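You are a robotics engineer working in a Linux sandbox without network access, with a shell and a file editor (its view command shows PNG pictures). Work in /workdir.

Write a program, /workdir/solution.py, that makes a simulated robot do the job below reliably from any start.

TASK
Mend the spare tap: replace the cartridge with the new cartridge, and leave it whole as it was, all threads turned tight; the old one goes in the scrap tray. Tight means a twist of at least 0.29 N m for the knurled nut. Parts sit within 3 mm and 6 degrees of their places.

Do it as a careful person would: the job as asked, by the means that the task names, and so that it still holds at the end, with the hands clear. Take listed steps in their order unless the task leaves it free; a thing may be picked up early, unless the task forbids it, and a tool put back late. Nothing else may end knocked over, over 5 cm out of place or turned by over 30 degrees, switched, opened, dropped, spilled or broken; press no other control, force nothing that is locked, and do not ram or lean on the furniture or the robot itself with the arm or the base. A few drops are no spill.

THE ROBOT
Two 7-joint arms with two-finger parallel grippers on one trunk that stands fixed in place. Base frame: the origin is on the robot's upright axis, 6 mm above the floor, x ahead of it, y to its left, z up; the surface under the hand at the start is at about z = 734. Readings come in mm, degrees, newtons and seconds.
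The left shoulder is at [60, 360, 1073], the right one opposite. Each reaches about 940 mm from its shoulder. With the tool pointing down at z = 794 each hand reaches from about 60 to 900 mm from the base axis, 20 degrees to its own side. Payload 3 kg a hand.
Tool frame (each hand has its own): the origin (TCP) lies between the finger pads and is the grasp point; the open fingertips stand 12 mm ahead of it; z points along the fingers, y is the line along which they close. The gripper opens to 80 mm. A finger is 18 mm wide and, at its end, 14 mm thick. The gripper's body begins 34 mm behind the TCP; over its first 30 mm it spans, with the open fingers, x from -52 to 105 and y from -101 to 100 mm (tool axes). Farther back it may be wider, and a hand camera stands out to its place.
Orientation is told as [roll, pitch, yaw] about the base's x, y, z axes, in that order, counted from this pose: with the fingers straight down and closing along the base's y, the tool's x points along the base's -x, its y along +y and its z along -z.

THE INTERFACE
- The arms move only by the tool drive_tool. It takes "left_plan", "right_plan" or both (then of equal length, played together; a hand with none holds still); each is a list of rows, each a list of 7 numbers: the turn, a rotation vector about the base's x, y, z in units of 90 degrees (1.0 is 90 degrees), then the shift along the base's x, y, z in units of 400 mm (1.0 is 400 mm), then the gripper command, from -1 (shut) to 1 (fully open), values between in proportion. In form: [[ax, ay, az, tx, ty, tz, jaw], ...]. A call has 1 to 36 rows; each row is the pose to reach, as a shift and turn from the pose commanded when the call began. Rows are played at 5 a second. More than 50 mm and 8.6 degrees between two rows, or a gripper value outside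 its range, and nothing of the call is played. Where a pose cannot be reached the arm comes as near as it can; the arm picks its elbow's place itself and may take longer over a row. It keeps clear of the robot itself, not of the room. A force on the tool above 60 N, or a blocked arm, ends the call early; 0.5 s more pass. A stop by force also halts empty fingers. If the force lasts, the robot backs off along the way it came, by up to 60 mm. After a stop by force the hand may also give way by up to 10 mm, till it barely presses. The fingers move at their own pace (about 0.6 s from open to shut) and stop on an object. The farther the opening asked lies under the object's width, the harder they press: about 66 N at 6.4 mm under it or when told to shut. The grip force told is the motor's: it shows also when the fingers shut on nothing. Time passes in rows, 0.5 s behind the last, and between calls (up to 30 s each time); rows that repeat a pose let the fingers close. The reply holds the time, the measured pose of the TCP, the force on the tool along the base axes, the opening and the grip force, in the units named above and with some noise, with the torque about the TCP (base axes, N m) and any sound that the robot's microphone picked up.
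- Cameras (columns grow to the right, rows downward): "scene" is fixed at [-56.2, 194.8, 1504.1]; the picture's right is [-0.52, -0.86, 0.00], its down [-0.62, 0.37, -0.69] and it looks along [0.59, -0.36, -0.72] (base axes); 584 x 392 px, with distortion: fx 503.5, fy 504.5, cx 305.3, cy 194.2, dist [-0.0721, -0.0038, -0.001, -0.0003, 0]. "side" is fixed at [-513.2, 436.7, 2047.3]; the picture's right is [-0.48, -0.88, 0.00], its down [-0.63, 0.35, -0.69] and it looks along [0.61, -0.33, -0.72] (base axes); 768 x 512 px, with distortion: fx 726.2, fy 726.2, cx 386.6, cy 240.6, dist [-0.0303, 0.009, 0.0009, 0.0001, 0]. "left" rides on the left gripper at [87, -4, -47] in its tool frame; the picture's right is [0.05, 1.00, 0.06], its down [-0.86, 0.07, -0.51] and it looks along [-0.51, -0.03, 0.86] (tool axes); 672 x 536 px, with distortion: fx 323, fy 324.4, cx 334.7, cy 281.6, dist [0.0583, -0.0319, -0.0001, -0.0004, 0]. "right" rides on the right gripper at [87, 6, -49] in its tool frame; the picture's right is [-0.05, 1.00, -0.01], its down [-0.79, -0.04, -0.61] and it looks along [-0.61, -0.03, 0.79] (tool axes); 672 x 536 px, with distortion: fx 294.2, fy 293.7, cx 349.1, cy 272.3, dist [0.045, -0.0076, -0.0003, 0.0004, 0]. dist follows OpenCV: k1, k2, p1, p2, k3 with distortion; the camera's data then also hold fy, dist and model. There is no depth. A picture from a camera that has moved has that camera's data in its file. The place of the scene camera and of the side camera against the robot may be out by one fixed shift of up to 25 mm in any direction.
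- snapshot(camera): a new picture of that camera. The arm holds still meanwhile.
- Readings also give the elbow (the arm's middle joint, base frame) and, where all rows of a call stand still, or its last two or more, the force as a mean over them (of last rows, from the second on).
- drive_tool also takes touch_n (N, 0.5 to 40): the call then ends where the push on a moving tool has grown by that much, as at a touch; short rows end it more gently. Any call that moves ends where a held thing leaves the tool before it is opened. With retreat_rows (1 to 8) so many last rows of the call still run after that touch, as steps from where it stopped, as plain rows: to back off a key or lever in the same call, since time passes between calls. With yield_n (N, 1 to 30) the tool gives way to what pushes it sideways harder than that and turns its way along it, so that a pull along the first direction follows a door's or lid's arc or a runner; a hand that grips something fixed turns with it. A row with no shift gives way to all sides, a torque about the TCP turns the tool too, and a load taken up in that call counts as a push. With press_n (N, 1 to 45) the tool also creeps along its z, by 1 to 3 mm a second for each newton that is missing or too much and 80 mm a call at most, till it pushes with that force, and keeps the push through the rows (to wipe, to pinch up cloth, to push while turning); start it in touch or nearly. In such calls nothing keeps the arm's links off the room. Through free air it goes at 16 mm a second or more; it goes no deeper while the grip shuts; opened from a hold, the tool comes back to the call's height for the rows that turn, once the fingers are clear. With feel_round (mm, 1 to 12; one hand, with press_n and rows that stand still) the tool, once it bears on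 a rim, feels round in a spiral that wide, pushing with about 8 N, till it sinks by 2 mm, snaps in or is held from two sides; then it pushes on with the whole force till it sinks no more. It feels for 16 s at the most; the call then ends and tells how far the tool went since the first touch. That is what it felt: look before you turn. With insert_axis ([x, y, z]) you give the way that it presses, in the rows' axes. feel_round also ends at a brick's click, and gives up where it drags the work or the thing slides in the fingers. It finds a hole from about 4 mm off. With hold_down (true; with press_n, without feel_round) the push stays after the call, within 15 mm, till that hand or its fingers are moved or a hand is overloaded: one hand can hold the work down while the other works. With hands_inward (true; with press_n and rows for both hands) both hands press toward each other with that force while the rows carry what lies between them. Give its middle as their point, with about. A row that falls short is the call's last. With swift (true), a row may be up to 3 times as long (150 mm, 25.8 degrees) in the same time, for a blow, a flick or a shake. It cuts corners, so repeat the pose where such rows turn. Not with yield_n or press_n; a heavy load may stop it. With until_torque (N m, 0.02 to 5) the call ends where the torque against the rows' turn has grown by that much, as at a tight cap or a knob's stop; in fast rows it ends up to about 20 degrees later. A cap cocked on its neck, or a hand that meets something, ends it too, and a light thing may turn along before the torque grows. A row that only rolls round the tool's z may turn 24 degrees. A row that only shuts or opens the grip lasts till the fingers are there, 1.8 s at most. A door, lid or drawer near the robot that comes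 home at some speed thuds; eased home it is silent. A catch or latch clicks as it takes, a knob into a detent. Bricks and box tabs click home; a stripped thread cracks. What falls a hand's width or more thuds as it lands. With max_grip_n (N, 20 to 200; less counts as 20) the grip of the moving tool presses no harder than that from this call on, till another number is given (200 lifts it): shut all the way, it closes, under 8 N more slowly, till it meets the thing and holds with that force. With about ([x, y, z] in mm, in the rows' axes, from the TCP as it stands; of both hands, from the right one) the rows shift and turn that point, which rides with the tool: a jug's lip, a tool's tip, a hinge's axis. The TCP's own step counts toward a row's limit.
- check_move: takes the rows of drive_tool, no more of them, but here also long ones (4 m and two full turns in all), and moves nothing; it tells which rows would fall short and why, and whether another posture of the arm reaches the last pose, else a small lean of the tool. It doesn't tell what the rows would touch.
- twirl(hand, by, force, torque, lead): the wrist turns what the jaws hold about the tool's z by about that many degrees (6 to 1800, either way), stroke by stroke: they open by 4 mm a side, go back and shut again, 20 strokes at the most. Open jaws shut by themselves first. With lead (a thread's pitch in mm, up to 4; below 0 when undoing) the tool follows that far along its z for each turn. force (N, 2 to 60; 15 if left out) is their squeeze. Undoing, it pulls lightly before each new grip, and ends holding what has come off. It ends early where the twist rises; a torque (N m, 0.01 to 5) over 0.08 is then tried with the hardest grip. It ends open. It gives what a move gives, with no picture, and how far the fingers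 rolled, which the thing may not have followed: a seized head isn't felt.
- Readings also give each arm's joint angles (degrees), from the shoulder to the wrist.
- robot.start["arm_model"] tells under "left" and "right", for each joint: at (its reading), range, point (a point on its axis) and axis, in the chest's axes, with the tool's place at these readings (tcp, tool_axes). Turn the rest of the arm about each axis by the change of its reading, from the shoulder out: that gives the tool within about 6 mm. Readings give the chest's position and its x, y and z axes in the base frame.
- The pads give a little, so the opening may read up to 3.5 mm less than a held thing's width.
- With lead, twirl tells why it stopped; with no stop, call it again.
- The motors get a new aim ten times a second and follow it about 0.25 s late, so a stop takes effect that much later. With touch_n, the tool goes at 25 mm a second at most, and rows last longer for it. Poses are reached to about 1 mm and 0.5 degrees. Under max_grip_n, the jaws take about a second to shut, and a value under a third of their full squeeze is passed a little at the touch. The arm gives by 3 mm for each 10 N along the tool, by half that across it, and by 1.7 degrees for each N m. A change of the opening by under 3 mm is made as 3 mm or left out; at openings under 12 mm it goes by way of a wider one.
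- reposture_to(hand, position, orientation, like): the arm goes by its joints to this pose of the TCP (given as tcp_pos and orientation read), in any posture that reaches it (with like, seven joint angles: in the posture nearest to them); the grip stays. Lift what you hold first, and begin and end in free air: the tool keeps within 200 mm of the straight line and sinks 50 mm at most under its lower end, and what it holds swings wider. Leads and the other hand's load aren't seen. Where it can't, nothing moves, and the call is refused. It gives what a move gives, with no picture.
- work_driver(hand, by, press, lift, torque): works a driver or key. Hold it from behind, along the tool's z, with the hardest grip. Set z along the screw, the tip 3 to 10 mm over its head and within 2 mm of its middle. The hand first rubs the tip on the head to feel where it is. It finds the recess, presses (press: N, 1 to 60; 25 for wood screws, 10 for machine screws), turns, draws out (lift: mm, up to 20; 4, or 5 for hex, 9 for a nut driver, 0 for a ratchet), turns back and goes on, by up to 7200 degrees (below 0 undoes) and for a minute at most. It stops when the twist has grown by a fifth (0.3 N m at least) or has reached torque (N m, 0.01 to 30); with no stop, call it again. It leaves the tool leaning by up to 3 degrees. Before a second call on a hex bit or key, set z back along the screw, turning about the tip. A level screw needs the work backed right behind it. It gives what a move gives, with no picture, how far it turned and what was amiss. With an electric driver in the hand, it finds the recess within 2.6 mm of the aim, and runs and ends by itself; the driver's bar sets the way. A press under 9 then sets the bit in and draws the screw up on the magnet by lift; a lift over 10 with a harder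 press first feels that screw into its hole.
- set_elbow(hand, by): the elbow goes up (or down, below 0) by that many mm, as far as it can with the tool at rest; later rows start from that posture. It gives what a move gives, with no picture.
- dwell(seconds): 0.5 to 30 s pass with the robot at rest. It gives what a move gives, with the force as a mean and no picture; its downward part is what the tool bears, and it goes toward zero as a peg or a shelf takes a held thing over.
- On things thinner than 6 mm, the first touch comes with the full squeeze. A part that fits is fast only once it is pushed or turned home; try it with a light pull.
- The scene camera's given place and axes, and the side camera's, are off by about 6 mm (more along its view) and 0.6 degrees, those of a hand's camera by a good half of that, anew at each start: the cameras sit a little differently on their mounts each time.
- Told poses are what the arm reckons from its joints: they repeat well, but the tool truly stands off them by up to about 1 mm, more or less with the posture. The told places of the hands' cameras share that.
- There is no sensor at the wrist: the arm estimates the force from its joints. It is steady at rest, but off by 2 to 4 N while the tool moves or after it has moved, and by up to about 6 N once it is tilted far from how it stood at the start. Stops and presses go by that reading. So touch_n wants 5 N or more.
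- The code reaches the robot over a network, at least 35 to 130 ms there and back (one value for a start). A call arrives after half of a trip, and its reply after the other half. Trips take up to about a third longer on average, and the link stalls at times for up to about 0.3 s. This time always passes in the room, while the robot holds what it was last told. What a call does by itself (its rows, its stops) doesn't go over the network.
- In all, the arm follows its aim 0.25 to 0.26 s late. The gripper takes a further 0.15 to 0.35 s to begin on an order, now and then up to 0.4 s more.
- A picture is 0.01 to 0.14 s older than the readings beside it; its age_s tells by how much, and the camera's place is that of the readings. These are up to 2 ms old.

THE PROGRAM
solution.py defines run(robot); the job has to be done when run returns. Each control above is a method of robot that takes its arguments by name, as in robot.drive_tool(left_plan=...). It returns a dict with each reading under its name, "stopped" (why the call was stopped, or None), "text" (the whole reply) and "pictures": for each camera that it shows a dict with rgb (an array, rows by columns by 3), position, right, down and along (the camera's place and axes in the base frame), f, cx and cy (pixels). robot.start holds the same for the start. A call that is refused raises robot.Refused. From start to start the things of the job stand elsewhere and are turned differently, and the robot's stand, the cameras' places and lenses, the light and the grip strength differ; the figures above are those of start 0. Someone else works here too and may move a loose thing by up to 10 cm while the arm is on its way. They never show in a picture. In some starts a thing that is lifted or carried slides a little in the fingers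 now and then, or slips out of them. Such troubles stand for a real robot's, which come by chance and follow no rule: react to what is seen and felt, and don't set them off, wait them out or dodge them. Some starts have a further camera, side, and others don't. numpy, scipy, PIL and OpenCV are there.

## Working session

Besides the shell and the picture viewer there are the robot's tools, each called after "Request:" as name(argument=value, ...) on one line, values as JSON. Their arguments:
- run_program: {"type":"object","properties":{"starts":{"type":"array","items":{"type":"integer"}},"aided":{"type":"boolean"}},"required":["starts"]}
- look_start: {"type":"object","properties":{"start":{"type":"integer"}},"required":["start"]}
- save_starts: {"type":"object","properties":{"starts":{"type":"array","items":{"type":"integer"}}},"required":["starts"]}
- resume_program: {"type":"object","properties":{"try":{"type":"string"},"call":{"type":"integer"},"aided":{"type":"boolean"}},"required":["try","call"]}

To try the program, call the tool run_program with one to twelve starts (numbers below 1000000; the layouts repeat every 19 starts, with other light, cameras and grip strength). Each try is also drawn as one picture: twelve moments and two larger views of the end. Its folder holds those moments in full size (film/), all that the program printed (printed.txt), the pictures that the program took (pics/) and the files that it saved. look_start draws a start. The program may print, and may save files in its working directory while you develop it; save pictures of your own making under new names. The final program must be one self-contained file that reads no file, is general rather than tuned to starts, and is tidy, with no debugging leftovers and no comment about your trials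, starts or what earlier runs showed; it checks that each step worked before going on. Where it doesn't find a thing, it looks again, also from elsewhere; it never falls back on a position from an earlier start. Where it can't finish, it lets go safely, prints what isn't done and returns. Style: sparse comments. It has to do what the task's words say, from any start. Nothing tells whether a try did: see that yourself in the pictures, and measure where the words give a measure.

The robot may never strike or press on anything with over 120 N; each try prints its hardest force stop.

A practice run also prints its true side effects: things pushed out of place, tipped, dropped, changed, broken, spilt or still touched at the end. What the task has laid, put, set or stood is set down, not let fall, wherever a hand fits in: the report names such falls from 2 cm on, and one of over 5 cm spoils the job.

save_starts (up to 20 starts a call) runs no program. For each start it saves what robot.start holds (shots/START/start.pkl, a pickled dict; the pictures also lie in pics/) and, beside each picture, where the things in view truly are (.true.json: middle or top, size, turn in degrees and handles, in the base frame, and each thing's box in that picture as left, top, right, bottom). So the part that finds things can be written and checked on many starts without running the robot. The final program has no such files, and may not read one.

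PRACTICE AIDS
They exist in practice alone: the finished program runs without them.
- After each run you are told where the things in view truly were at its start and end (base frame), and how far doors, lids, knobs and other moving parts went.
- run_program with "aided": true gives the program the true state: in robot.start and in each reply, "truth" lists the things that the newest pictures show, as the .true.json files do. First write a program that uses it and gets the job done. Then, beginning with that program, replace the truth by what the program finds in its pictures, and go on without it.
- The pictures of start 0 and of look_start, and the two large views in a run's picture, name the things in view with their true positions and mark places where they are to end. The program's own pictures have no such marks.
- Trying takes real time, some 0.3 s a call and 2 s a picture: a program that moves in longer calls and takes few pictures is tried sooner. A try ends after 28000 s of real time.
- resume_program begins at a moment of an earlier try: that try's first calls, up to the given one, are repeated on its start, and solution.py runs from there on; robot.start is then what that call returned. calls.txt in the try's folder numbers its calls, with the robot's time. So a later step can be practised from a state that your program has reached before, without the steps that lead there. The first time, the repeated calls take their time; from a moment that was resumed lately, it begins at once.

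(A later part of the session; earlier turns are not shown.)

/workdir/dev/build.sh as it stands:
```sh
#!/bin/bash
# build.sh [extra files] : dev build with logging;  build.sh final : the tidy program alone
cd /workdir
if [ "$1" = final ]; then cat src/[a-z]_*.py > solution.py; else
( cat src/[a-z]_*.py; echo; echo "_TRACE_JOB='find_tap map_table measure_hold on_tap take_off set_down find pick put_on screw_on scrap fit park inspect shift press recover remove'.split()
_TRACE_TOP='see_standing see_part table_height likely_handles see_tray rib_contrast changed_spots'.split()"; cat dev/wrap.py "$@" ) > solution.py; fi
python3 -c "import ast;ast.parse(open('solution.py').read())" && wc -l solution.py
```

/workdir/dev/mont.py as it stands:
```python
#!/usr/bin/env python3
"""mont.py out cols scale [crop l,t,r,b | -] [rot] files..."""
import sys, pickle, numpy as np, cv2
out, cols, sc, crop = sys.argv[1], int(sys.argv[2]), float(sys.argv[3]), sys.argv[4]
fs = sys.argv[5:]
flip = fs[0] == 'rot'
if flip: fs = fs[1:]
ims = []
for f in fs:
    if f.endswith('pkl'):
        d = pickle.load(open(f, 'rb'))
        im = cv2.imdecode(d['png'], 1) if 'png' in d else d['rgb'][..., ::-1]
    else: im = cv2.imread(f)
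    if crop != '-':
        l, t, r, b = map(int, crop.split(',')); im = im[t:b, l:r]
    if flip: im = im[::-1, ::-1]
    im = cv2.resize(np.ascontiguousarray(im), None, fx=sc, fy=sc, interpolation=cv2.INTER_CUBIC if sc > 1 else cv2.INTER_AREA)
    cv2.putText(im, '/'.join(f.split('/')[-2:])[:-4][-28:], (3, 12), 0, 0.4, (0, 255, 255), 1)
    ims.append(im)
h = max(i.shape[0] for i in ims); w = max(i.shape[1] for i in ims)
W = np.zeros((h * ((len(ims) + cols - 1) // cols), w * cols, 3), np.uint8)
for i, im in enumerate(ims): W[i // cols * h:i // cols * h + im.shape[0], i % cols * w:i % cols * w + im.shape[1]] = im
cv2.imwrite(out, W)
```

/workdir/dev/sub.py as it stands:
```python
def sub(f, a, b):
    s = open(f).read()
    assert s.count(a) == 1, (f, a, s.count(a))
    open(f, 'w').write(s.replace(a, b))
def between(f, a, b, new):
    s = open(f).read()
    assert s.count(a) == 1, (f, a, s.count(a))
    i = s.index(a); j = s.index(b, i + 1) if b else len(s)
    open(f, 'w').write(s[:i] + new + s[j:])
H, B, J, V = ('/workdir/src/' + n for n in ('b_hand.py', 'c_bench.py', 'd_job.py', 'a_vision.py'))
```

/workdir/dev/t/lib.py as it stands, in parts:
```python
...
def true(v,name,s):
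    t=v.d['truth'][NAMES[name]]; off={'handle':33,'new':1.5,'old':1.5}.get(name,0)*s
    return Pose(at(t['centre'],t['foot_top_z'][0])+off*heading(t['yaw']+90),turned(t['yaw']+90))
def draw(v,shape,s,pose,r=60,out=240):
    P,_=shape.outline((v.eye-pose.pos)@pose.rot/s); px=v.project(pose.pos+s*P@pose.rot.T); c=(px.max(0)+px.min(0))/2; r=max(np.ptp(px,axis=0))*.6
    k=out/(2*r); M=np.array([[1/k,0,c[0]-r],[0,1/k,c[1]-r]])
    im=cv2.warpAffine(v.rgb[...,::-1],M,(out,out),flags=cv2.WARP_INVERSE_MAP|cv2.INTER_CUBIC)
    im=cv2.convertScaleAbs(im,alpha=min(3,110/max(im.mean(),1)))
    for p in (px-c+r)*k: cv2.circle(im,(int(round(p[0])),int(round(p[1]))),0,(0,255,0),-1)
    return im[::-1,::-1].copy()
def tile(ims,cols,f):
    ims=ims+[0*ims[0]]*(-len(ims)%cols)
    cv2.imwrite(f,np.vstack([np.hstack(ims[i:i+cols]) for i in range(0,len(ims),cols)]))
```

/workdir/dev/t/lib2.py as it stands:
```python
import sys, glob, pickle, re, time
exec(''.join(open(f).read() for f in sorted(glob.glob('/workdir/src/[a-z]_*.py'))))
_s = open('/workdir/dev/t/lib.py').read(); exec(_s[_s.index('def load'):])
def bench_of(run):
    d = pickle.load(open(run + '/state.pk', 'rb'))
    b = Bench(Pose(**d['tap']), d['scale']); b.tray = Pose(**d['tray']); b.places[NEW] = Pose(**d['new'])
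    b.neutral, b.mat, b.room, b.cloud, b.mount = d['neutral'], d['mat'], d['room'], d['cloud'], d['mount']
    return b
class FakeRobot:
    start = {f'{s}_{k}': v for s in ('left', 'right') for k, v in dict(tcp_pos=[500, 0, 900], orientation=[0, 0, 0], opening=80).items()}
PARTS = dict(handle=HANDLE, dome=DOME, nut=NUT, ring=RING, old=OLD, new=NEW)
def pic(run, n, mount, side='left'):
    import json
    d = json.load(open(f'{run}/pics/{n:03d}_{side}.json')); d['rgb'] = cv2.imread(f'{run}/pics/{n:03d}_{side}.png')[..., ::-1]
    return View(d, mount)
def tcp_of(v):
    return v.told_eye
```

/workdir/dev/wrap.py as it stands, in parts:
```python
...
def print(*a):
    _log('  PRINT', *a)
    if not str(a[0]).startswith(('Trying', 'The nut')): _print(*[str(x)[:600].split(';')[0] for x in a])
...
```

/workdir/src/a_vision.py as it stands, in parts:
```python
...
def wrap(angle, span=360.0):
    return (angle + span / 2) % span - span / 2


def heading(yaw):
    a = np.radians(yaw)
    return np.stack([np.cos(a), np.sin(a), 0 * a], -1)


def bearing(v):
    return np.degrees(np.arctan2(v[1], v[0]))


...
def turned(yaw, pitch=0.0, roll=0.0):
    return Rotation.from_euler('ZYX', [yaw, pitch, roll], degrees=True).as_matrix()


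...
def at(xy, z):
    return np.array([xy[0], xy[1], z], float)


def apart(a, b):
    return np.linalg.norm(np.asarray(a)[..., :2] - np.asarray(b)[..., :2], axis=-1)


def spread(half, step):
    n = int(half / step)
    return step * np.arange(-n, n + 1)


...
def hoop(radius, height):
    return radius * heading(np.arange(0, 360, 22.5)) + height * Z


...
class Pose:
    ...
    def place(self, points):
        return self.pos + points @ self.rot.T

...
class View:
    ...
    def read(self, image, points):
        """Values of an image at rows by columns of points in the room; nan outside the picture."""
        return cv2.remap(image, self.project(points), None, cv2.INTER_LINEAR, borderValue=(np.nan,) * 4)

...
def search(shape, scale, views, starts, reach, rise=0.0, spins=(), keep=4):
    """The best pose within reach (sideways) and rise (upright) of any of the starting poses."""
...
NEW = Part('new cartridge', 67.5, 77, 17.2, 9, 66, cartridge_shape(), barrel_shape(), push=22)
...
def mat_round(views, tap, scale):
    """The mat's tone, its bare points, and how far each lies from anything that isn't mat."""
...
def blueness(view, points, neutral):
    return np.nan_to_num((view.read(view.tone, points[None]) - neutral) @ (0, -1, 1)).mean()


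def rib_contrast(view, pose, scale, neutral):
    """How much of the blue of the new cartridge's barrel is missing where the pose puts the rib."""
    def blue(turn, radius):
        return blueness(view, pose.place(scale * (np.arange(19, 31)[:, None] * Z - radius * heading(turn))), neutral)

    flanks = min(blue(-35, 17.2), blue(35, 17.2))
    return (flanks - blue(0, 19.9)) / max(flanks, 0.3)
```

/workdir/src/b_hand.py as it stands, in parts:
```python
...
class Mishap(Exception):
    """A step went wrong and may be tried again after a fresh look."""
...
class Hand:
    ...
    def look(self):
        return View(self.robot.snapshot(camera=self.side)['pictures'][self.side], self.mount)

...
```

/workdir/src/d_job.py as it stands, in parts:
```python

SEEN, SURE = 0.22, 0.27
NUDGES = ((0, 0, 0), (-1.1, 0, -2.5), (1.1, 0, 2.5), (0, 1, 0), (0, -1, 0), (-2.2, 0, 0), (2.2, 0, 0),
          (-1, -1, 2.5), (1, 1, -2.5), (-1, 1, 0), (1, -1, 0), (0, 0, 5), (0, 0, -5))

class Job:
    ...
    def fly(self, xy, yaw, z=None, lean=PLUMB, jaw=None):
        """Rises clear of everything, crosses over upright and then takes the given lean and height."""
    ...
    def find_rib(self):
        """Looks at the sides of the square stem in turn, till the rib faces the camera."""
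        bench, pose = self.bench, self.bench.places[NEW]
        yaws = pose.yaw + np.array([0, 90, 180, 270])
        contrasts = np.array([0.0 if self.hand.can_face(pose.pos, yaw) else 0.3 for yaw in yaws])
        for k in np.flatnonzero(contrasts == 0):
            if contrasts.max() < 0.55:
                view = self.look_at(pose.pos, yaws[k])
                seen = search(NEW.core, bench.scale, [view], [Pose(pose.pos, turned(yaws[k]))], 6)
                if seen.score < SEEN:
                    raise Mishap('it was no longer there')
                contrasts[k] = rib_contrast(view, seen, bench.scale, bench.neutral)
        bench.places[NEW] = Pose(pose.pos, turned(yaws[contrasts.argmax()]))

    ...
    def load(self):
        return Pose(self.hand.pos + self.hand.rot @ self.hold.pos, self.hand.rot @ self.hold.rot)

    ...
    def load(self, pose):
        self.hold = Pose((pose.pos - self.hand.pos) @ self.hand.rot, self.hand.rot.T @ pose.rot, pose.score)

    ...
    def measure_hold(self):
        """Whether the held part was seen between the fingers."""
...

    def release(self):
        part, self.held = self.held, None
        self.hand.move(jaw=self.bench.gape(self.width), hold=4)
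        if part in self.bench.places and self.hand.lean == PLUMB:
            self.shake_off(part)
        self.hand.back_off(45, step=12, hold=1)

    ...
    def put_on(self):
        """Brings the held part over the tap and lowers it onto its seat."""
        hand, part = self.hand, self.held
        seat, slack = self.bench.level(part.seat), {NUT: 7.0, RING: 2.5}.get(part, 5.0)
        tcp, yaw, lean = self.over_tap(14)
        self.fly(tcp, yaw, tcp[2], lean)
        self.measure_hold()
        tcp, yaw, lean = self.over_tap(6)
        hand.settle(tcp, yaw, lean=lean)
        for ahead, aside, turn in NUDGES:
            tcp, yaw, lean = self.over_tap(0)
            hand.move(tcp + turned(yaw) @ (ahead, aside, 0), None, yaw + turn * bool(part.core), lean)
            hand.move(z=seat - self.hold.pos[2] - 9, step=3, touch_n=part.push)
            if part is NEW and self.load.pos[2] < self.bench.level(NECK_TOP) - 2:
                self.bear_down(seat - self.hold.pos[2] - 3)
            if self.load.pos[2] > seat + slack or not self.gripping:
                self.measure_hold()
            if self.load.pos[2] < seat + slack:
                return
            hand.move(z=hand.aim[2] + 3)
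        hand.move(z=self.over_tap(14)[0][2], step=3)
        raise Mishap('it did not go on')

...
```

View /workdir/my/m.png

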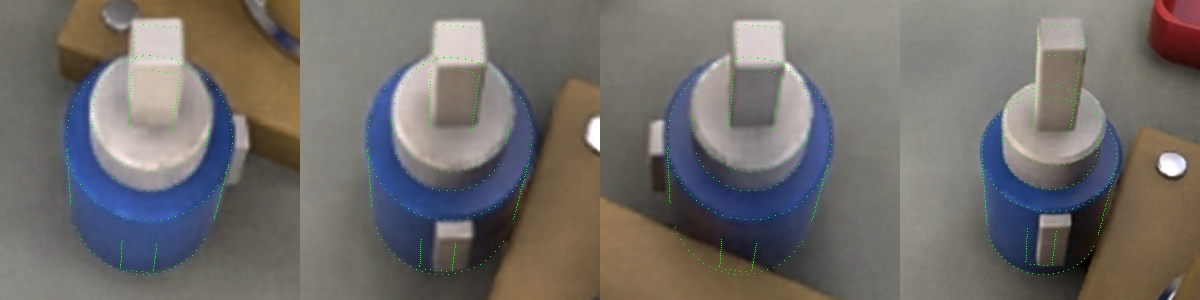

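```bash
cd /workdir && ls shots | tr '\n' ' '; ls shots/3 shots/3/pics; python3 - <<'E'
import json,glob
for f in glob.glob('/workdir/shots/3/pics/*true.json')[:1]:
    d=json.load(open(f)); print(type(d), str(d)[:500])
E
```

```text
0 1 10 11 12 13 14 15 16 17 18 19 2 20 21 22 23 24 25 26 27 28 29 3 30 31 32 33 34 35 36 37 38 4 5 6 7 8 9 shots/3:
pics
start.pkl

shots/3/pics:
000_left.json
000_left.png
000_left.true.json
000_right.json
000_right.png
000_right.true.json
000_scene.json
000_scene.png
000_scene.true.json
000_side.json
000_side.png
000_side.true.json
<class 'dict'> {'time_s': 0.0, 'things': [{'name': 'new cartridge', 'centre': [363.0, -65.0, 768.0], 'size': [34.0, 37.0, 76.0], 'yaw': 7.0, 'tilt': 0, 'foot_top_z': [730.0, 806.0], 'box': [536, 314, 570, 372]}, {'name': 'cover dome', 'centre': [516.0, -79.0, 833.0], 'size': [52.0, 52.0, 47.0], 'yaw': -93.0, 'tilt': 0, 'foot_top_z': [809.0, 857.0], 'box': [438, 223, 482, 271]}, {'name': 'mixer handle', 'centre': [484.0, -78.0, 874.0], 'size': [41.0, 106.0, 33.0], 'yaw': -93.0, 'tilt': 0, 'foot_top_z': [858.0, 
```

```bash
cd /workdir && cat > dev/t/rib2.py <<'E'
exec(open('/workdir/dev/t/lib2.py').read())
import json, os
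T={}
for s in range(39):
    for f in glob.glob(f'/workdir/shots/{s}/pics/*true.json'):
        for t in json.load(open(f))['things']:
            T.setdefault((s%19,t['name']),t)
out=[]
for run in sorted(glob.glob('/workdir/runs/0[23]*_start*')):
    s=int(run.split('start')[1].split('_')[0])%19
    if (s,'new cartridge') not in T or int(run.split('/')[-1][:3])<22: continue
    c,d=T[s,'new cartridge'],T[s,'cover dome']
    table=c['foot_top_z'][0]+0.5; scale=(d['centre'][2]-table)/103.8
    yaw0=c['yaw']+90; axis=at(c['centre'],table)+1.5*heading(yaw0)
    ns=sorted(int(os.path.basename(f).split('_')[0]) for f in glob.glob(run+'/pics/*_left.png'))
    cams={n:json.load(open(f'{run}/pics/{n:03d}_left.json')) for n in ns}
    mount=np.zeros(6)
    ov=[n for n in ns if 28<n<60 and abs(cams[n]['position'][2]-table-348)<12][:4]
    if len(ov)<3: continue
    neutral=mat_round([pic(run,n,mount) for n in ov],Pose(at(d['centre'],table),turned(d['yaw']+90)),scale)[0]
    for n in ns:
        if n<100: continue
        e=np.array(cams[n]['position']); yaw=bearing(cams[n]['along'])
        if apart(e+87*heading(yaw),axis)>45 or abs(wrap(yaw-yaw0,90))>20 or e[2]-table<190: continue
        v=pic(run,n,mount)
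        seen=search(NEW.core,scale,[v],[Pose(axis,turned(yaw))],8)
        if seen.score<0.25 or blueness(v,seen.place(scale*hoop(15,38)),neutral)<0.2: continue
        out.append(dict(run=run,n=n,pos=seen.pos,yaw=yaw,true=yaw0,scale=scale,neutral=neutral))
pickle.dump(out,open('/workdir/my/ribs.pk','wb')); print(len(out), len({o['run'] for o in out}))
E
time python3 dev/t/rib2.py
```

```text
287 98
real	0m48.795s
user	0m36.092s
sys	0m1.216s
```

```bash
cd /workdir && cat > dev/t/rib3.py <<'E'
exec(open('/workdir/dev/t/lib2.py').read())
D=pickle.load(open('/workdir/my/ribs.pk','rb'))
def strip(view,pose,scale,turn,radius):
    return np.nan_to_num(view.read(view.tone,pose.place(scale*(np.arange(19,31)[:,None]*Z-radius*heading(turn)))[None])[0])
def make(w, offs, agg=np.mean):
    def f(view,pose,scale,neutral):
        def red(turn,r): return agg(strip(view,pose,scale,turn,r)@w)
        return max(red(o,19.9)-max(red(o-35,17.2),red(o+35,17.2)) for o in offs)
    return f
M=dict(old=rib_contrast,
 red=make((1,2/3,-1/3),(0,)), red3=make((1,2/3,-1/3),(-8,0,8)),
 bright3=make((1,0,0),(-8,0,8)), mix3=make((1,1,-1),(-8,0,8)), mixh=make((1,0,-1),(-8,0,8)))
R=[]
for o in D:
    v=pic(o['run'],o['n'],np.zeros(6)); p=Pose(o['pos'],turned(o['yaw']))
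    R.append([f(v,p,o['scale'],o['neutral']) for f in M.values()])
R=np.array(R); face=np.array([abs(wrap(o['yaw']-o['true']))<20 for o in D])
off=np.array([abs(wrap(o['yaw']-o['true'],90)) for o in D])
print(face.sum(),(~face).sum(), np.percentile(off,[50,90,99]))
for k,name in enumerate(M):
    print(name,'facing lowest',np.sort(R[face,k])[:7].round(2),'others highest',np.sort(R[~face,k])[::-1][:5].round(2))
k=2
for i in list(np.flatnonzero(face)[np.argsort(R[face,k])[:4]])+list(np.flatnonzero(~face)[np.argsort(-R[~face,k])[:4]]):
    print(D[i]['run'][-13:],D[i]['n'],face[i],round(off[i]),R[i].round(2))
E
python3 dev/t/rib3.py
```

```text
107 180 [ 4.64891562 12.05797765 19.14686303]
old facing lowest [-2.37 -2.16 -1.63 -1.33 -0.4  -0.39 -0.29] others highest [0.57 0.56 0.5  0.36 0.34]
red facing lowest [-1.22 -1.12 -1.03 -0.52 -0.41 -0.36  0.08] others highest [0.2  0.17 0.16 0.08 0.06]
red3 facing lowest [0.04 0.06 0.09 0.37 0.39 0.45 0.46] others highest [0.52 0.44 0.4  0.36 0.27]
bright3 facing lowest [0.01 0.02 0.03 0.04 0.09 0.09 0.1 ] others highest [0.17 0.16 0.07 0.05 0.02]
mix3 facing lowest [0.08 0.09 0.16 0.69 0.73 0.73 0.75] others highest [0.91 0.63 0.52 0.45 0.34]
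mixh facing lowest [0.08 0.09 0.1  0.4  0.44 0.48 0.52] others highest [0.58 0.47 0.47 0.42 0.28]
036_start2020 209 True 19 [-2.37 -1.22  0.04  0.02  0.08  0.08]
s/031_start82 290 True 18 [-1.33 -1.03  0.06  0.04  0.09  0.1 ]
035_start2001 218 True 19 [-2.16 -1.12  0.09  0.01  0.16  0.09]
s/031_start66 240 True 2 [0.5  0.37 0.37 0.03 0.73 0.4 ]
s/024_start41 218 False 12 [0.57 0.16 0.52 0.17 0.91 0.58]
032_start1010 212 False 5 [-0.54 -0.05  0.44  0.16  0.52  0.47]
035_start2004 224 False 11 [ 0.56  0.2   0.4  -0.03  0.63  0.47]
s/028_start60 212 False 5 [0.16 0.17 0.36 0.05 0.45 0.42]
```

```bash
cd /workdir && cat > dev/t/rib4.py <<'E'
exec(open('/workdir/dev/t/lib2.py').read())
import json, os
D=pickle.load(open('/workdir/my/ribs.pk','rb'))
runs={o['run']:o for o in D[::-1]}
out=[]
for run,o in runs.items():
    ns=sorted(int(os.path.basename(f).split('_')[0]) for f in glob.glob(run+'/pics/*_left.png'))
    for n in [n for n in ns if n>o['n']][:10]:
        v=pic(run,n,np.zeros(6)); yaw=bearing(v.told_axes[:,2]); scale=o['scale']
        foot=v.eye+87*heading(yaw)-(47+66*scale)*Z
        if blueness(v,foot+scale*hoop(15,30),o['neutral'])<0.15: continue
        seen=search(NEW.core,scale,[v],[Pose(foot,turned(yaw))],12,8)
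        if seen.score>0.35:
            out.append(dict(o,n=n,pos=seen.pos,yaw=yaw)); break
pickle.dump(out,open('/workdir/my/ribs_held.pk','wb')); print(len(out))
s=open('/workdir/dev/t/rib3.py').read(); exec(s[s.index('def strip'):s.index('R=[]')])
R=np.array([[f(pic(o['run'],o['n'],np.zeros(6)),Pose(o['pos'],turned(o['yaw'])),o['scale'],o['neutral']) for f in M.values()] for o in out])
for k in (0,2,4): print(list(M)[k],np.sort(R[:,k]).round(2)[:48])
E
time python3 dev/t/rib4.py
```

```text
49
old [-0.19 -0.14 -0.13 -0.13 -0.13 -0.12 -0.11 -0.07 -0.06  0.82  0.88  0.89
  0.9   0.9   0.91  0.91  0.92  0.92  0.92  0.92  0.92  0.94  0.95  0.95
  0.95  0.96  0.96  0.96  0.97  0.97  0.97  0.97  0.98  0.98  0.98  0.99
  0.99  0.99  0.99  1.    1.    1.    1.    1.    1.01  1.01  1.02  1.02]
red3 [-0.33 -0.24 -0.22 -0.21 -0.21 -0.2  -0.18 -0.1   0.74  0.75  0.81  0.81
  0.83  0.85  0.87  0.87  0.88  0.88  0.89  0.9   0.91  0.91  0.91  0.92
  0.92  0.92  0.93  0.93  0.93  0.93  0.94  0.94  0.95  0.95  0.95  0.96
  0.96  0.96  0.98  0.98  0.99  1.    1.    1.    1.    1.01  1.06  1.12]
mix3 [-0.34 -0.24 -0.24 -0.23 -0.22 -0.19 -0.15 -0.14  1.06  1.13  1.14  1.19
  1.23  1.26  1.27  1.29  1.29  1.29  1.31  1.31  1.31  1.32  1.33  1.35
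  1.35  1.35  1.36  1.37  1.37  1.37  1.38  1.38  1.38  1.4   1.41  1.41
  1.41  1.41  1.42  1.42  1.44  1.46  1.46  1.46  1.48  1.49  1.54  1.57]
real	0m54.880s
user	1m22.211s
sys	0m5.556s
```

```bash
cd /workdir && cat > dev/t/rib5.py <<'E'
exec(open('/workdir/dev/t/lib2.py').read())
s=open('/workdir/dev/t/rib3.py').read(); exec(s[s.index('def strip'):s.index('R=[]')])
ims=[]
def show(o,txt):
    v=pic(o['run'],o['n'],np.zeros(6)); im=draw(v,NEW.shape,o['scale'],Pose(o['pos'],turned(o['yaw'])),out=160)
    cv2.putText(im,f"{o['run'].split('start')[1]}:{o['n']} {txt}",(2,10),0,0.33,(0,255,255),1); ims.append(im)
for f in ('ribs_held','ribs'):
  for o in pickle.load(open(f'/workdir/my/{f}.pk','rb')):
    v=pic(o['run'],o['n'],np.zeros(6)); p=Pose(o['pos'],turned(o['yaw']))
    a,b=(M[k](v,p,o['scale'],o['neutral']) for k in ('old','mix3'))
    face=abs(wrap(o['yaw']-o['true']))<20
    if f=='ribs_held':
        if a<.5<b: show(o,f'H {a:.2f} {b:.2f}')
    elif (face and min(a,b)<0.55) or (not face and max(a,b)>0.3): show(o,f'{"F" if face else "-"} {a:.2f} {b:.2f}')
print(len(ims)); tile(ims[:32],8,'/workdir/my/m.png')
E
python3 dev/t/rib5.py
```

```text
22
```

View /workdir/my/m.png

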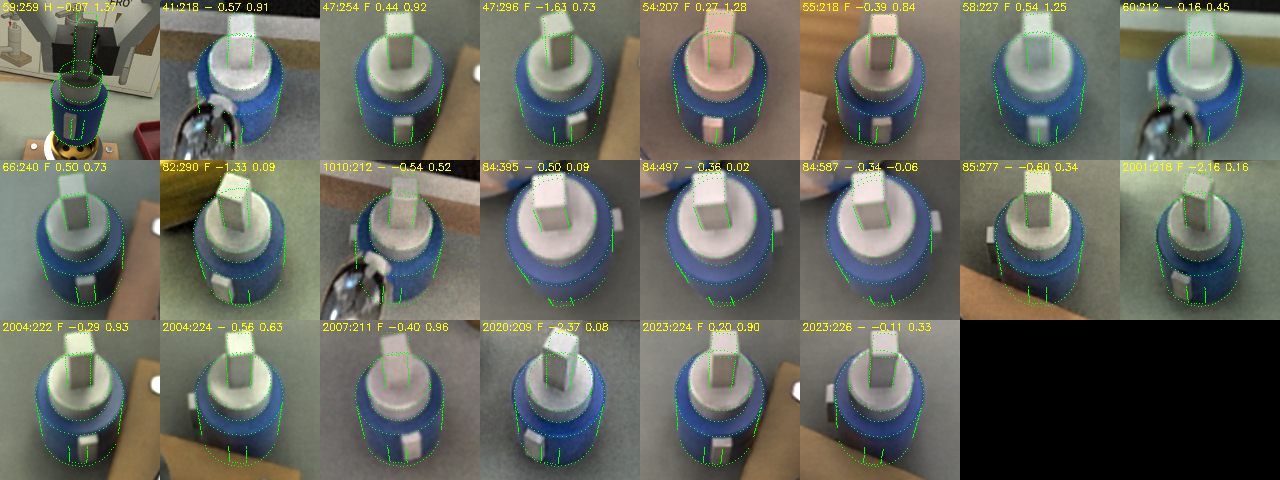

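```bash
cd /workdir && cat > dev/t/rib6.py <<'E'
exec(open('/workdir/dev/t/lib2.py').read())
def make(w,offs,hs,q,fl):
    def f(view,pose,scale):
        def pale(turn,r):
            return view.read(view.tone,pose.place(scale*(np.arange(*hs)[:,None,None]*Z-r*heading(turn+offs))))@w
        return np.percentile(np.nan_to_num(pale(0,19.9)-np.maximum(pale(-fl,17.2),pale(fl,17.2))),q,axis=0).max()
    return f
M={(w,ho,hs,q,fl):make(np.array(w),spread(ho,4),hs,q,fl) for w in [(1,1,-1),(1,.67,-.33),(.5,1,-1)] for ho in (12,16) for hs in [(19,31),(17,34),(21,35)] for q in (0,25,50) for fl in (28,35)}
for f in ('ribs','ribs_held'):
    D=pickle.load(open(f'/workdir/my/{f}.pk','rb'))
    if f=='ribs': D=[o for o in D if abs(wrap(o['yaw']-o['true'],90))<16]
    R=[]
    for o in D:
        v=pic(o['run'],o['n'],np.zeros(6)); p=Pose(o['pos'],turned(o['yaw']))
        R.append([g(v,p,o['scale']) for g in M.values()])
    R=np.array(R)
    if f=='ribs':
        face=np.array([abs(wrap(o['yaw']-o['true']))<20 for o in D])
        gap=(R[face].min(0)-R[~face].max(0))/np.median(R[face],0); order=np.argsort(-gap)[:6]
        for k in order: print(list(M)[k],'facing',np.sort(R[face,k])[:4].round(2),round(np.median(R[face,k]),2),'others',np.sort(R[~face,k])[::-1][:4].round(2))
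    else:
        for k in order[:3]: print('held',np.sort(R[:,k])[5:12].round(2))
E
python3 dev/t/rib6.py
```

```text
((1, 0.67, -0.33), 12, (21, 35), 0, 28) facing [0.36 0.42 0.45 0.46] 0.78 others [ 0.12  0.01 -0.01 -0.01]
((1, 0.67, -0.33), 16, (21, 35), 0, 28) facing [0.36 0.42 0.45 0.46] 0.78 others [0.12 0.02 0.02 0.01]
((1, 1, -1), 16, (21, 35), 0, 28) facing [0.56 0.64 0.73 0.8 ] 1.12 others [0.3  0.18 0.17 0.16]
((1, 0.67, -0.33), 12, (17, 34), 0, 28) facing [0.28 0.34 0.34 0.36] 0.67 others [ 0.13  0.01 -0.01 -0.01]
((1, 0.67, -0.33), 16, (17, 34), 0, 28) facing [0.28 0.34 0.34 0.36] 0.67 others [0.13 0.08 0.02 0.02]
((1, 0.67, -0.33), 12, (21, 35), 25, 28) facing [0.5  0.5  0.5  0.52] 0.81 others [0.32 0.2  0.17 0.07]
held [-0.15 -0.13 -0.11  0.79  0.83  0.87  0.87]
held [-0.15 -0.13 -0.11  0.79  0.83  0.87  0.87]
held [-0.16 -0.15 -0.09  1.2   1.22  1.25  1.31]
```

```bash
cd /workdir && python3 - <<'E'
exec(open('/workdir/dev/sub.py').read())
between(V,'def rib_contrast',None,'''def rib_contrast(view, pose, scale):
    """By how much a strip near where the pose puts the rib is paler than the blue barrel beside it, all the way up."""
    def paleness(turn, radius):
        strips = np.arange(21, 35)[:, None, None] * Z - radius * heading(turn + spread(16, 4))
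        return view.read(view.tone, pose.place(scale * strips)) @ (1, 2 / 3, -1 / 3)

    return np.nan_to_num(paleness(0, 19.9) - np.maximum(paleness(-28, 17.2), paleness(28, 17.2))).min(0).max()
''')
sub(J,'SEEN, SURE = 0.22, 0.27\n','SEEN, SURE = 0.22, 0.27\nRIB_FAINT, RIB_CLEAR = 0.17, 0.3\n')
sub(J,'else 0.3 for yaw in yaws])','else RIB_FAINT for yaw in yaws])')
sub(J,'if contrasts.max() < 0.55:','if contrasts.max() < RIB_CLEAR:')
sub(J,'rib_contrast(view, seen, bench.scale, bench.neutral)','rib_contrast(view, seen, bench.scale)')
sub(J,'''    def release(self):
''','''    def check_rib(self):
        """Looks for the rib again on the held cartridge, where nothing hides it."""
        facing = Pose(self.load.pos, self.load.rot @ turned(-self.hold.yaw))
        if (rib_contrast(self.hand.look(), facing, self.bench.scale) > RIB_CLEAR) != (abs(wrap(self.hold.yaw)) < 45):
            raise Mishap('its rib is on another side')

    def release(self):
''')
sub(J,'''        self.fly(tcp, yaw, tcp[2], lean)
        self.measure_hold()
''','''        self.fly(tcp, yaw, tcp[2], lean)
        if self.measure_hold() and part is NEW:
            self.check_rib()
''')
E
tail -12 src/a_vision.py
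for s in 2016 2021; do ls runs/036_start$s/pics | grep left.png | sed 's/_left.png//' | awk '$1>255' | tr '\n' ' '; echo; done; awk '$1>=225 && $1<=373 {printf "%s:%s%s ", $1, $2, ($4=="drive_tool"?"":substr($4,1,1))}' runs/036_start2016/calls.txt
```

```text
def blueness(view, points, neutral):
    return np.nan_to_num((view.read(view.tone, points[None]) - neutral) @ (0, -1, 1)).mean()


def rib_contrast(view, pose, scale):
    """By how much a strip near where the pose puts the rib is paler than the blue barrel beside it, all the way up."""
    def paleness(turn, radius):
        strips = np.arange(21, 35)[:, None, None] * Z - radius * heading(turn + spread(16, 4))
        return view.read(view.tone, pose.place(scale * strips)) @ (1, 2 / 3, -1 / 3)

    return np.nan_to_num(paleness(0, 19.9) - np.maximum(paleness(-28, 17.2), paleness(28, 17.2))).min(0).max()
258 268 271 275 284 286 288 293 300 353 355 357 367 375 378 380 388 414 416 417 
257 259 262 265 274 283 286 290 300 348 351 354 356 375 382 385 387 403 405 407 427 435 437 439 442 449 458 460 462 471 495 497 498 
225:423.6 226:424.3 227:428.6 228:430.2 229:431.8 230:432.8 231:432.9s 232:433.7 233:436.7 234:436.7s 235:439.3 236:444.6 237:444.7s 238:445.8 239:448.0 240:449.0 241:450.4 242:451.1 243:451.9 244:453.7 245:455.7 246:455.8s 247:459.6 248:459.6s 249:463.4 250:463.5s 251:477.0 252:478.2 253:483.6 254:483.7s 255:484.7 256:487.1 257:489.2 258:490.4 259:492.3 260:494.7 261:494.8s 262:496.4 263:497.4 264:498.4 265:499.1 266:504.5 267:505.3 268:510.5 269:513.1 270:513.8 271:515.6 272:520.4 273:523.0 274:524.9 275:529.7 276:532.1 277:532.9 278:535.0 279:539.8 280:542.4 281:544.4 282:549.1 283:551.9 284:552.7 285:554.7 286:559.5 287:562.0 288:564.0 289:568.8 290:571.2 291:571.9 292:573.7 293:578.5 294:581.1 295:583.0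 296:587.8 297:590.2 298:591.0 299:592.5 300:597.3 301:599.9 302:601.9 303:603.9 304:605.1 305:606.3 306:607.4 307:609.4 308:611.0 309:612.0 310:612.0s 311:614.5 312:614.5s 313:619.8 314:619.9s 315:620.9 316:621.9 317:622.9 318:625.2 319:627.2 320:628.4 321:630.2 322:632.5 323:632.6s 324:634.3 325:635.3 326:636.0 327:642.2 328:644.2 329:645.8 330:646.9 331:646.9s 332:647.9 333:650.3 334:650.4s 335:656.6 336:656.7s 337:657.8 338:660.2 339:662.2 340:663.3 341:665.1 342:667.5 343:667.6s 344:670.0 345:671.0 346:671.8 347:674.4 348:676.0 349:677.5 350:679.3 351:680.3 352:681.3 353:682.8 354:685.0 355:686.0 356:687.0 357:687.9 358:688.9 359:689.9 360:690.9 361:691.8 362:692.8 363:693.8 364:694.6 365:696.1 366:697.5 367:698.5 368:698.6s 369:701.8 370:701.9s 371:702.2s 372:707.3 373:711.6 
```

```bash
cd /workdir && cp -r src dev/old/src11 && cat > solution.py <<'E'
def run(robot):
    s = robot.start
    print(s['stopped'], s['left_tcp_pos'], s['left_wrist_force'], s['left_opening'], [l for l in s['text'].splitlines() if 'heard' in l])
E
```

```text
(no output)
```

Request:
resume_program(try="036_start2016", call=363)

```text
start 2016: the program ran to its end; ended at 694 s after 0 calls; force stops 1, the hardest at 60 N; side effects: mx handle is still touched; picture: runs/037_start2016/film.png
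truly, at the start (base frame, mm): new cartridge middle [627.0, 93.0, 771.0], turned 101.0 degrees; cover dome middle [506.0, 62.0, 839.0], turned -94.0 degrees; mixer handle middle [472.0, 65.0, 881.0], turned -94.0 degrees; scrap top [536.0, -85.0, 736.0], turned -84.0 degrees; pink soap bottle middle [605.0, -248.0, 781.0], turned -110.0 degrees; green soap bottle middle [664.0, -347.0, 781.0], turned -119.0 degrees; pink pump head middle [505.0, -387.0, 743.0], turned -66.0 degrees; palm brush middle [396.0, -270.0, 767.0], turned -101.0 degrees; scrap tray middle [536.0, -85.0, 744.0], turned -84.0 degrees; cream gift box right inner wall middle [560.0, 339.0, 733.0], turned to 0.0 degrees (shut 90.0, open 0.0); cream gift box right wall top middle [552.0, 370.0, 733.0], turned to 0.0 degrees (shut 90.0, open 0.0); cream gift box right front ear middle [460.0, 387.0, 733.0], turned to -0.0 degrees (shut 90.0, open 0.0); cream gift box right outer wall middle [543.0, 401.0, 733.0], turned to -0.0 degrees (shut 90.0, open 0.0); cream gift box right back ear middle [622.0, 431.0, 733.0], turned to 0.0 degrees (shut 90.0, open 0.0); soap holder middle [619.0, -549.0, 746.0], turned -103.0 degrees
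truly, at the end (base frame, mm): new cartridge middle [505.0, 62.0, 841.0], turned -95.0 degrees; cover dome middle [506.0, 62.0, 839.0], turned -95.0 degrees; mixer handle middle [472.0, 65.0, 881.0], turned -94.0 degrees; cartridge middle [534.0, -85.0, 775.0], turned -98.0 degrees; scrap top [537.0, -86.0, 736.0], turned -84.0 degrees; scrap tray middle [537.0, -86.0, 744.0], turned -84.0 degrees; spare tap leaflet middle [798.0, 86.0, 865.0], turned -105.0 degrees; cream gift box right inner wall middle [560.0, 339.0, 733.0], turned to 0.0 degrees (shut 90.0, open 0.0); pink soap bottle middle [605.0, -248.0, 781.0], turned -110.0 degrees; cream gift box right wall top middle [552.0, 370.0, 733.0], turned to 0.0 degrees (shut 90.0, open 0.0); cream gift box right front ear middle [460.0, 387.0, 733.0], turned to -0.0 degrees (shut 90.0, open 0.0); palm brush middle [396.0, -270.0, 767.0], turned -101.0 degrees; cream gift box right outer wall middle [543.0, 401.0, 733.0], turned to -0.0 degrees (shut 90.0, open 0.0); cream gift box right back ear middle [622.0, 431.0, 733.0], turned to 0.0 degrees (shut 90.0, open 0.0); drip grid middle [417.0, -556.0, 744.0], turned -120.0 degrees
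truly, parts that move: cream gift box right inner wall turns from 90 (shut) to 0 (open) degrees: 0 at the start, 0 to 0 on the way, 0 at the end; cream gift box right wall top turns from 90 (shut) to 0 (open) degrees: 0 at the start, 0 to 0 on the way, 0 at the end; cream gift box right front ear turns from 90 (shut) to 0 (open) degrees: -0 at the start, -0 to -0 on the way, -0 at the end; cream gift box right outer wall turns from 90 (shut) to 0 (open) degrees: -0 at the start, -0 to -0 on the way, -0 at the end; cream gift box right back ear turns from 90 (shut) to 0 (open) degrees: 0 at the start, 0 to 0 on the way, 0 at the end; cream gift box front wall turns from 90 (shut) to 0 (open) degrees: 0 at the start, 0 to 0 on the way, 0 at the end; cream gift box right lid wing turns from 90 (shut) to 0 (open) degrees: 0 at the start, 0 to 0 on the way, 0 at the end; cream gift box back wall turns from 90 (shut) to 0 (open) degrees: -0 at the start, -0 to -0 on the way, -0 at the end
None [505.8, 61.9, 903.1] [-11.7, 9.1, 36.7] 0.0 ['heard: snap']
```

Request:
resume_program(try="036_start2016", call=239)

```text
start 2016: the program ran to its end; ended at 448 s after 0 calls; force stops 0; side effects: the hand isn't clear of mx nut; picture: runs/038_start2016/film.png
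truly, at the start (base frame, mm): new cartridge middle [627.0, 93.0, 771.0], turned 101.0 degrees; cover dome middle [506.0, 62.0, 839.0], turned -94.0 degrees; mixer handle middle [472.0, 65.0, 881.0], turned -94.0 degrees; scrap top [536.0, -85.0, 736.0], turned -84.0 degrees; pink soap bottle middle [605.0, -248.0, 781.0], turned -110.0 degrees; green soap bottle middle [664.0, -347.0, 781.0], turned -119.0 degrees; pink pump head middle [505.0, -387.0, 743.0], turned -66.0 degrees; palm brush middle [396.0, -270.0, 767.0], turned -101.0 degrees; scrap tray middle [536.0, -85.0, 744.0], turned -84.0 degrees; cream gift box right inner wall middle [560.0, 339.0, 733.0], turned to 0.0 degrees (shut 90.0, open 0.0); cream gift box right wall top middle [552.0, 370.0, 733.0], turned to 0.0 degrees (shut 90.0, open 0.0); cream gift box right front ear middle [460.0, 387.0, 733.0], turned to -0.0 degrees (shut 90.0, open 0.0); cream gift box right outer wall middle [543.0, 401.0, 733.0], turned to -0.0 degrees (shut 90.0, open 0.0); cream gift box right back ear middle [622.0, 431.0, 733.0], turned to 0.0 degrees (shut 90.0, open 0.0); soap holder middle [619.0, -549.0, 746.0], turned -103.0 degrees
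truly, at the end (base frame, mm): new cartridge middle [505.0, 62.0, 841.0], turned -95.0 degrees; thrust ring middle [507.0, 62.0, 845.0], turned -94.0 degrees; knurled nut middle [587.0, 210.0, 751.0], turned 21.0 degrees; cover dome middle [413.0, 148.0, 757.0], turned -156.0 degrees; mixer handle middle [489.0, 208.0, 749.0], turned -156.0 degrees; cartridge middle [534.0, -85.0, 775.0], turned -98.0 degrees; scrap top [537.0, -86.0, 736.0], turned -84.0 degrees; cream gift box right inner wall middle [560.0, 339.0, 733.0], turned to 0.0 degrees (shut 90.0, open 0.0); spare tap leaflet middle [798.0, 86.0, 865.0], turned -105.0 degrees; cream gift box right wall top middle [552.0, 370.0, 733.0], turned to 0.0 degrees (shut 90.0, open 0.0); scrap tray middle [537.0, -86.0, 744.0], turned -84.0 degrees; cream gift box right outer wall middle [543.0, 401.0, 733.0], turned to -0.0 degrees (shut 90.0, open 0.0); cream gift box right front ear middle [460.0, 387.0, 733.0], turned to -0.0 degrees (shut 90.0, open 0.0); cream gift box right back ear middle [622.0, 431.0, 733.0], turned to 0.0 degrees (shut 90.0, open 0.0); cream gift box right lid wing middle [703.0, 464.0, 733.0], turned to 0.0 degrees (shut 90.0, open 0.0); cream gift box middle [511.0, 520.0, 733.0], turned -75.0 degrees
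truly, parts that move: cream gift box right inner wall turns from 90 (shut) to 0 (open) degrees: 0 at the start, 0 to 0 on the way, 0 at the end; cream gift box right wall top turns from 90 (shut) to 0 (open) degrees: 0 at the start, 0 to 0 on the way, 0 at the end; cream gift box right front ear turns from 90 (shut) to 0 (open) degrees: -0 at the start, -0 to -0 on the way, -0 at the end; cream gift box right outer wall turns from 90 (shut) to 0 (open) degrees: -0 at the start, -0 to -0 on the way, -0 at the end; cream gift box right back ear turns from 90 (shut) to 0 (open) degrees: 0 at the start, 0 to 0 on the way, 0 at the end; cream gift box front wall turns from 90 (shut) to 0 (open) degrees: 0 at the start, 0 to 0 on the way, 0 at the end; cream gift box right lid wing turns from 90 (shut) to 0 (open) degrees: 0 at the start, 0 to 0 on the way, 0 at the end; cream gift box back wall turns from 90 (shut) to 0 (open) degrees: -0 at the start, -0 to -0 on the way, -0 at the end
stopped in row 8 (left hand): the force on the tool changed by as much as was asked; the commanded pose now lies on the row's line, as far along as the tool got [593.0, 148.8, 782.0] [0.6, 1.0, 0.5] 70.7 []
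```

```bash
cd /workdir && dev/build.sh final && p=runs/036_start2016/pics; q=runs/036_start2021/pics; python3 dev/mont.py my/m.png 5 0.39 - rot $p/{271,275,284}_left.png $q/{356,375,382,403,427,435,442}_left.png
```

```text
1580 solution.py
```

View /workdir/my/m.png

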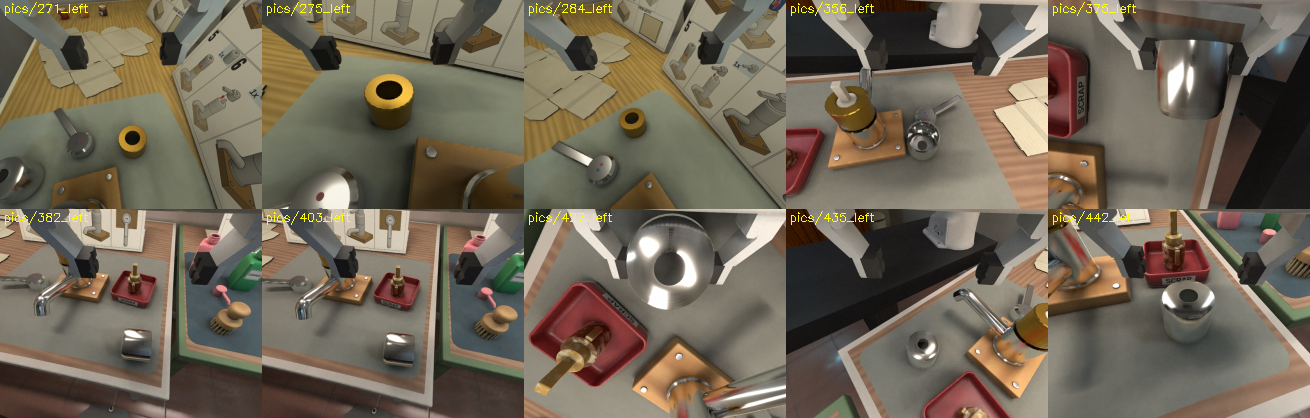

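```bash
cd /workdir && cat > solution.py <<'E'
def run(robot):
    s = robot.start
    print(s['stopped'], s['left_tcp_pos'], s['left_wrist_force'], s['left_opening'], [l for l in s['text'].splitlines() if 'heard' in l])
E
cp solution.py dev/probe.py
```

```text
(no output)
```

Request:
resume_program(try="036_start2016", call=240)

```text
start 2016: the program ran to its end; ended at 449 s after 0 calls; force stops 0; side effects: mx nut is still touched; picture: runs/039_start2016/film.png
truly, at the start (base frame, mm): new cartridge middle [627.0, 93.0, 771.0], turned 101.0 degrees; cover dome middle [506.0, 62.0, 839.0], turned -94.0 degrees; mixer handle middle [472.0, 65.0, 881.0], turned -94.0 degrees; scrap top [536.0, -85.0, 736.0], turned -84.0 degrees; pink soap bottle middle [605.0, -248.0, 781.0], turned -110.0 degrees; green soap bottle middle [664.0, -347.0, 781.0], turned -119.0 degrees; pink pump head middle [505.0, -387.0, 743.0], turned -66.0 degrees; palm brush middle [396.0, -270.0, 767.0], turned -101.0 degrees; scrap tray middle [536.0, -85.0, 744.0], turned -84.0 degrees; cream gift box right inner wall middle [560.0, 339.0, 733.0], turned to 0.0 degrees (shut 90.0, open 0.0); cream gift box right wall top middle [552.0, 370.0, 733.0], turned to 0.0 degrees (shut 90.0, open 0.0); cream gift box right front ear middle [460.0, 387.0, 733.0], turned to -0.0 degrees (shut 90.0, open 0.0); cream gift box right outer wall middle [543.0, 401.0, 733.0], turned to -0.0 degrees (shut 90.0, open 0.0); cream gift box right back ear middle [622.0, 431.0, 733.0], turned to 0.0 degrees (shut 90.0, open 0.0); soap holder middle [619.0, -549.0, 746.0], turned -103.0 degrees
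truly, at the end (base frame, mm): new cartridge middle [505.0, 62.0, 841.0], turned -95.0 degrees; thrust ring middle [507.0, 62.0, 845.0], turned -94.0 degrees; knurled nut middle [587.0, 210.0, 751.0], turned 21.0 degrees; cover dome middle [413.0, 148.0, 757.0], turned -156.0 degrees; mixer handle middle [489.0, 208.0, 749.0], turned -156.0 degrees; cartridge middle [534.0, -85.0, 775.0], turned -98.0 degrees; scrap top [537.0, -86.0, 736.0], turned -84.0 degrees; cream gift box right inner wall middle [560.0, 339.0, 733.0], turned to 0.0 degrees (shut 90.0, open 0.0); spare tap leaflet middle [798.0, 86.0, 865.0], turned -105.0 degrees; cream gift box right wall top middle [552.0, 370.0, 733.0], turned to 0.0 degrees (shut 90.0, open 0.0); scrap tray middle [537.0, -86.0, 744.0], turned -84.0 degrees; cream gift box right outer wall middle [543.0, 401.0, 733.0], turned to -0.0 degrees (shut 90.0, open 0.0); cream gift box right front ear middle [460.0, 387.0, 733.0], turned to -0.0 degrees (shut 90.0, open 0.0); cream gift box right back ear middle [622.0, 431.0, 733.0], turned to 0.0 degrees (shut 90.0, open 0.0); cream gift box right lid wing middle [703.0, 464.0, 733.0], turned to 0.0 degrees (shut 90.0, open 0.0); cream gift box middle [511.0, 520.0, 733.0], turned -75.0 degrees
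truly, parts that move: cream gift box right inner wall turns from 90 (shut) to 0 (open) degrees: 0 at the start, 0 to 0 on the way, 0 at the end; cream gift box right wall top turns from 90 (shut) to 0 (open) degrees: 0 at the start, 0 to 0 on the way, 0 at the end; cream gift box right front ear turns from 90 (shut) to 0 (open) degrees: -0 at the start, -0 to -0 on the way, -0 at the end; cream gift box right outer wall turns from 90 (shut) to 0 (open) degrees: -0 at the start, -0 to -0 on the way, -0 at the end; cream gift box right back ear turns from 90 (shut) to 0 (open) degrees: 0 at the start, 0 to 0 on the way, 0 at the end; cream gift box right lid wing turns from 90 (shut) to 0 (open) degrees: 0 at the start, 0 to 0 on the way, 0 at the end
stopped in row 2 (left hand): the force on the tool changed by as much as was asked; the commanded pose now lies on the row's line, as far along as the tool got [592.8, 149.0, 781.6] [0.6, 1.4, 0.1] 70.7 []
```

```bash
cd /workdir && dev/build.sh final
```

```text
1580 solution.py
```

```bash
cd /workdir && cp dev/probe.py solution.py
```

```text
(no output)
```

Request:
resume_program(try="036_start2016", call=241)

```text
start 2016: the program ran to its end; ended at 450 s after 0 calls; force stops 0; side effects: mx nut is still touched; picture: runs/040_start2016/film.png
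truly, at the start (base frame, mm): new cartridge middle [627.0, 93.0, 771.0], turned 101.0 degrees; cover dome middle [506.0, 62.0, 839.0], turned -94.0 degrees; mixer handle middle [472.0, 65.0, 881.0], turned -94.0 degrees; scrap top [536.0, -85.0, 736.0], turned -84.0 degrees; pink soap bottle middle [605.0, -248.0, 781.0], turned -110.0 degrees; green soap bottle middle [664.0, -347.0, 781.0], turned -119.0 degrees; pink pump head middle [505.0, -387.0, 743.0], turned -66.0 degrees; palm brush middle [396.0, -270.0, 767.0], turned -101.0 degrees; scrap tray middle [536.0, -85.0, 744.0], turned -84.0 degrees; cream gift box right inner wall middle [560.0, 339.0, 733.0], turned to 0.0 degrees (shut 90.0, open 0.0); cream gift box right wall top middle [552.0, 370.0, 733.0], turned to 0.0 degrees (shut 90.0, open 0.0); cream gift box right front ear middle [460.0, 387.0, 733.0], turned to -0.0 degrees (shut 90.0, open 0.0); cream gift box right outer wall middle [543.0, 401.0, 733.0], turned to -0.0 degrees (shut 90.0, open 0.0); cream gift box right back ear middle [622.0, 431.0, 733.0], turned to 0.0 degrees (shut 90.0, open 0.0); soap holder middle [619.0, -549.0, 746.0], turned -103.0 degrees
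truly, at the end (base frame, mm): new cartridge middle [505.0, 62.0, 841.0], turned -95.0 degrees; thrust ring middle [507.0, 62.0, 845.0], turned -94.0 degrees; knurled nut middle [587.0, 210.0, 751.0], turned 21.0 degrees; cover dome middle [413.0, 148.0, 757.0], turned -156.0 degrees; mixer handle middle [489.0, 208.0, 749.0], turned -156.0 degrees; cartridge middle [534.0, -85.0, 775.0], turned -98.0 degrees; scrap top [537.0, -86.0, 736.0], turned -84.0 degrees; cream gift box right inner wall middle [560.0, 339.0, 733.0], turned to 0.0 degrees (shut 90.0, open 0.0); spare tap leaflet middle [798.0, 86.0, 865.0], turned -105.0 degrees; cream gift box right wall top middle [552.0, 370.0, 733.0], turned to 0.0 degrees (shut 90.0, open 0.0); scrap tray middle [537.0, -86.0, 744.0], turned -84.0 degrees; cream gift box right outer wall middle [543.0, 401.0, 733.0], turned to -0.0 degrees (shut 90.0, open 0.0); cream gift box right front ear middle [460.0, 387.0, 733.0], turned to -0.0 degrees (shut 90.0, open 0.0); cream gift box right back ear middle [622.0, 431.0, 733.0], turned to 0.0 degrees (shut 90.0, open 0.0); cream gift box right lid wing middle [703.0, 464.0, 733.0], turned to 0.0 degrees (shut 90.0, open 0.0); cream gift box middle [511.0, 520.0, 733.0], turned -75.0 degrees
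truly, parts that move: cream gift box right inner wall turns from 90 (shut) to 0 (open) degrees: 0 at the start, 0 to 0 on the way, 0 at the end; cream gift box right wall top turns from 90 (shut) to 0 (open) degrees: 0 at the start, 0 to 0 on the way, 0 at the end; cream gift box right front ear turns from 90 (shut) to 0 (open) degrees: -0 at the start, -0 to -0 on the way, -0 at the end; cream gift box right outer wall turns from 90 (shut) to 0 (open) degrees: -0 at the start, -0 to -0 on the way, -0 at the end; cream gift box right back ear turns from 90 (shut) to 0 (open) degrees: 0 at the start, 0 to 0 on the way, 0 at the end; cream gift box right lid wing turns from 90 (shut) to 0 (open) degrees: 0 at the start, 0 to 0 on the way, 0 at the end
None [592.8, 148.9, 781.5] [-0.2, 1.3, 0.9] 79.6 []
```

```bash
cd /workdir && dev/build.sh final
```

```text
1580 solution.py
```

```bash
cd /workdir && cp dev/probe.py solution.py
```

```text
(no output)
```

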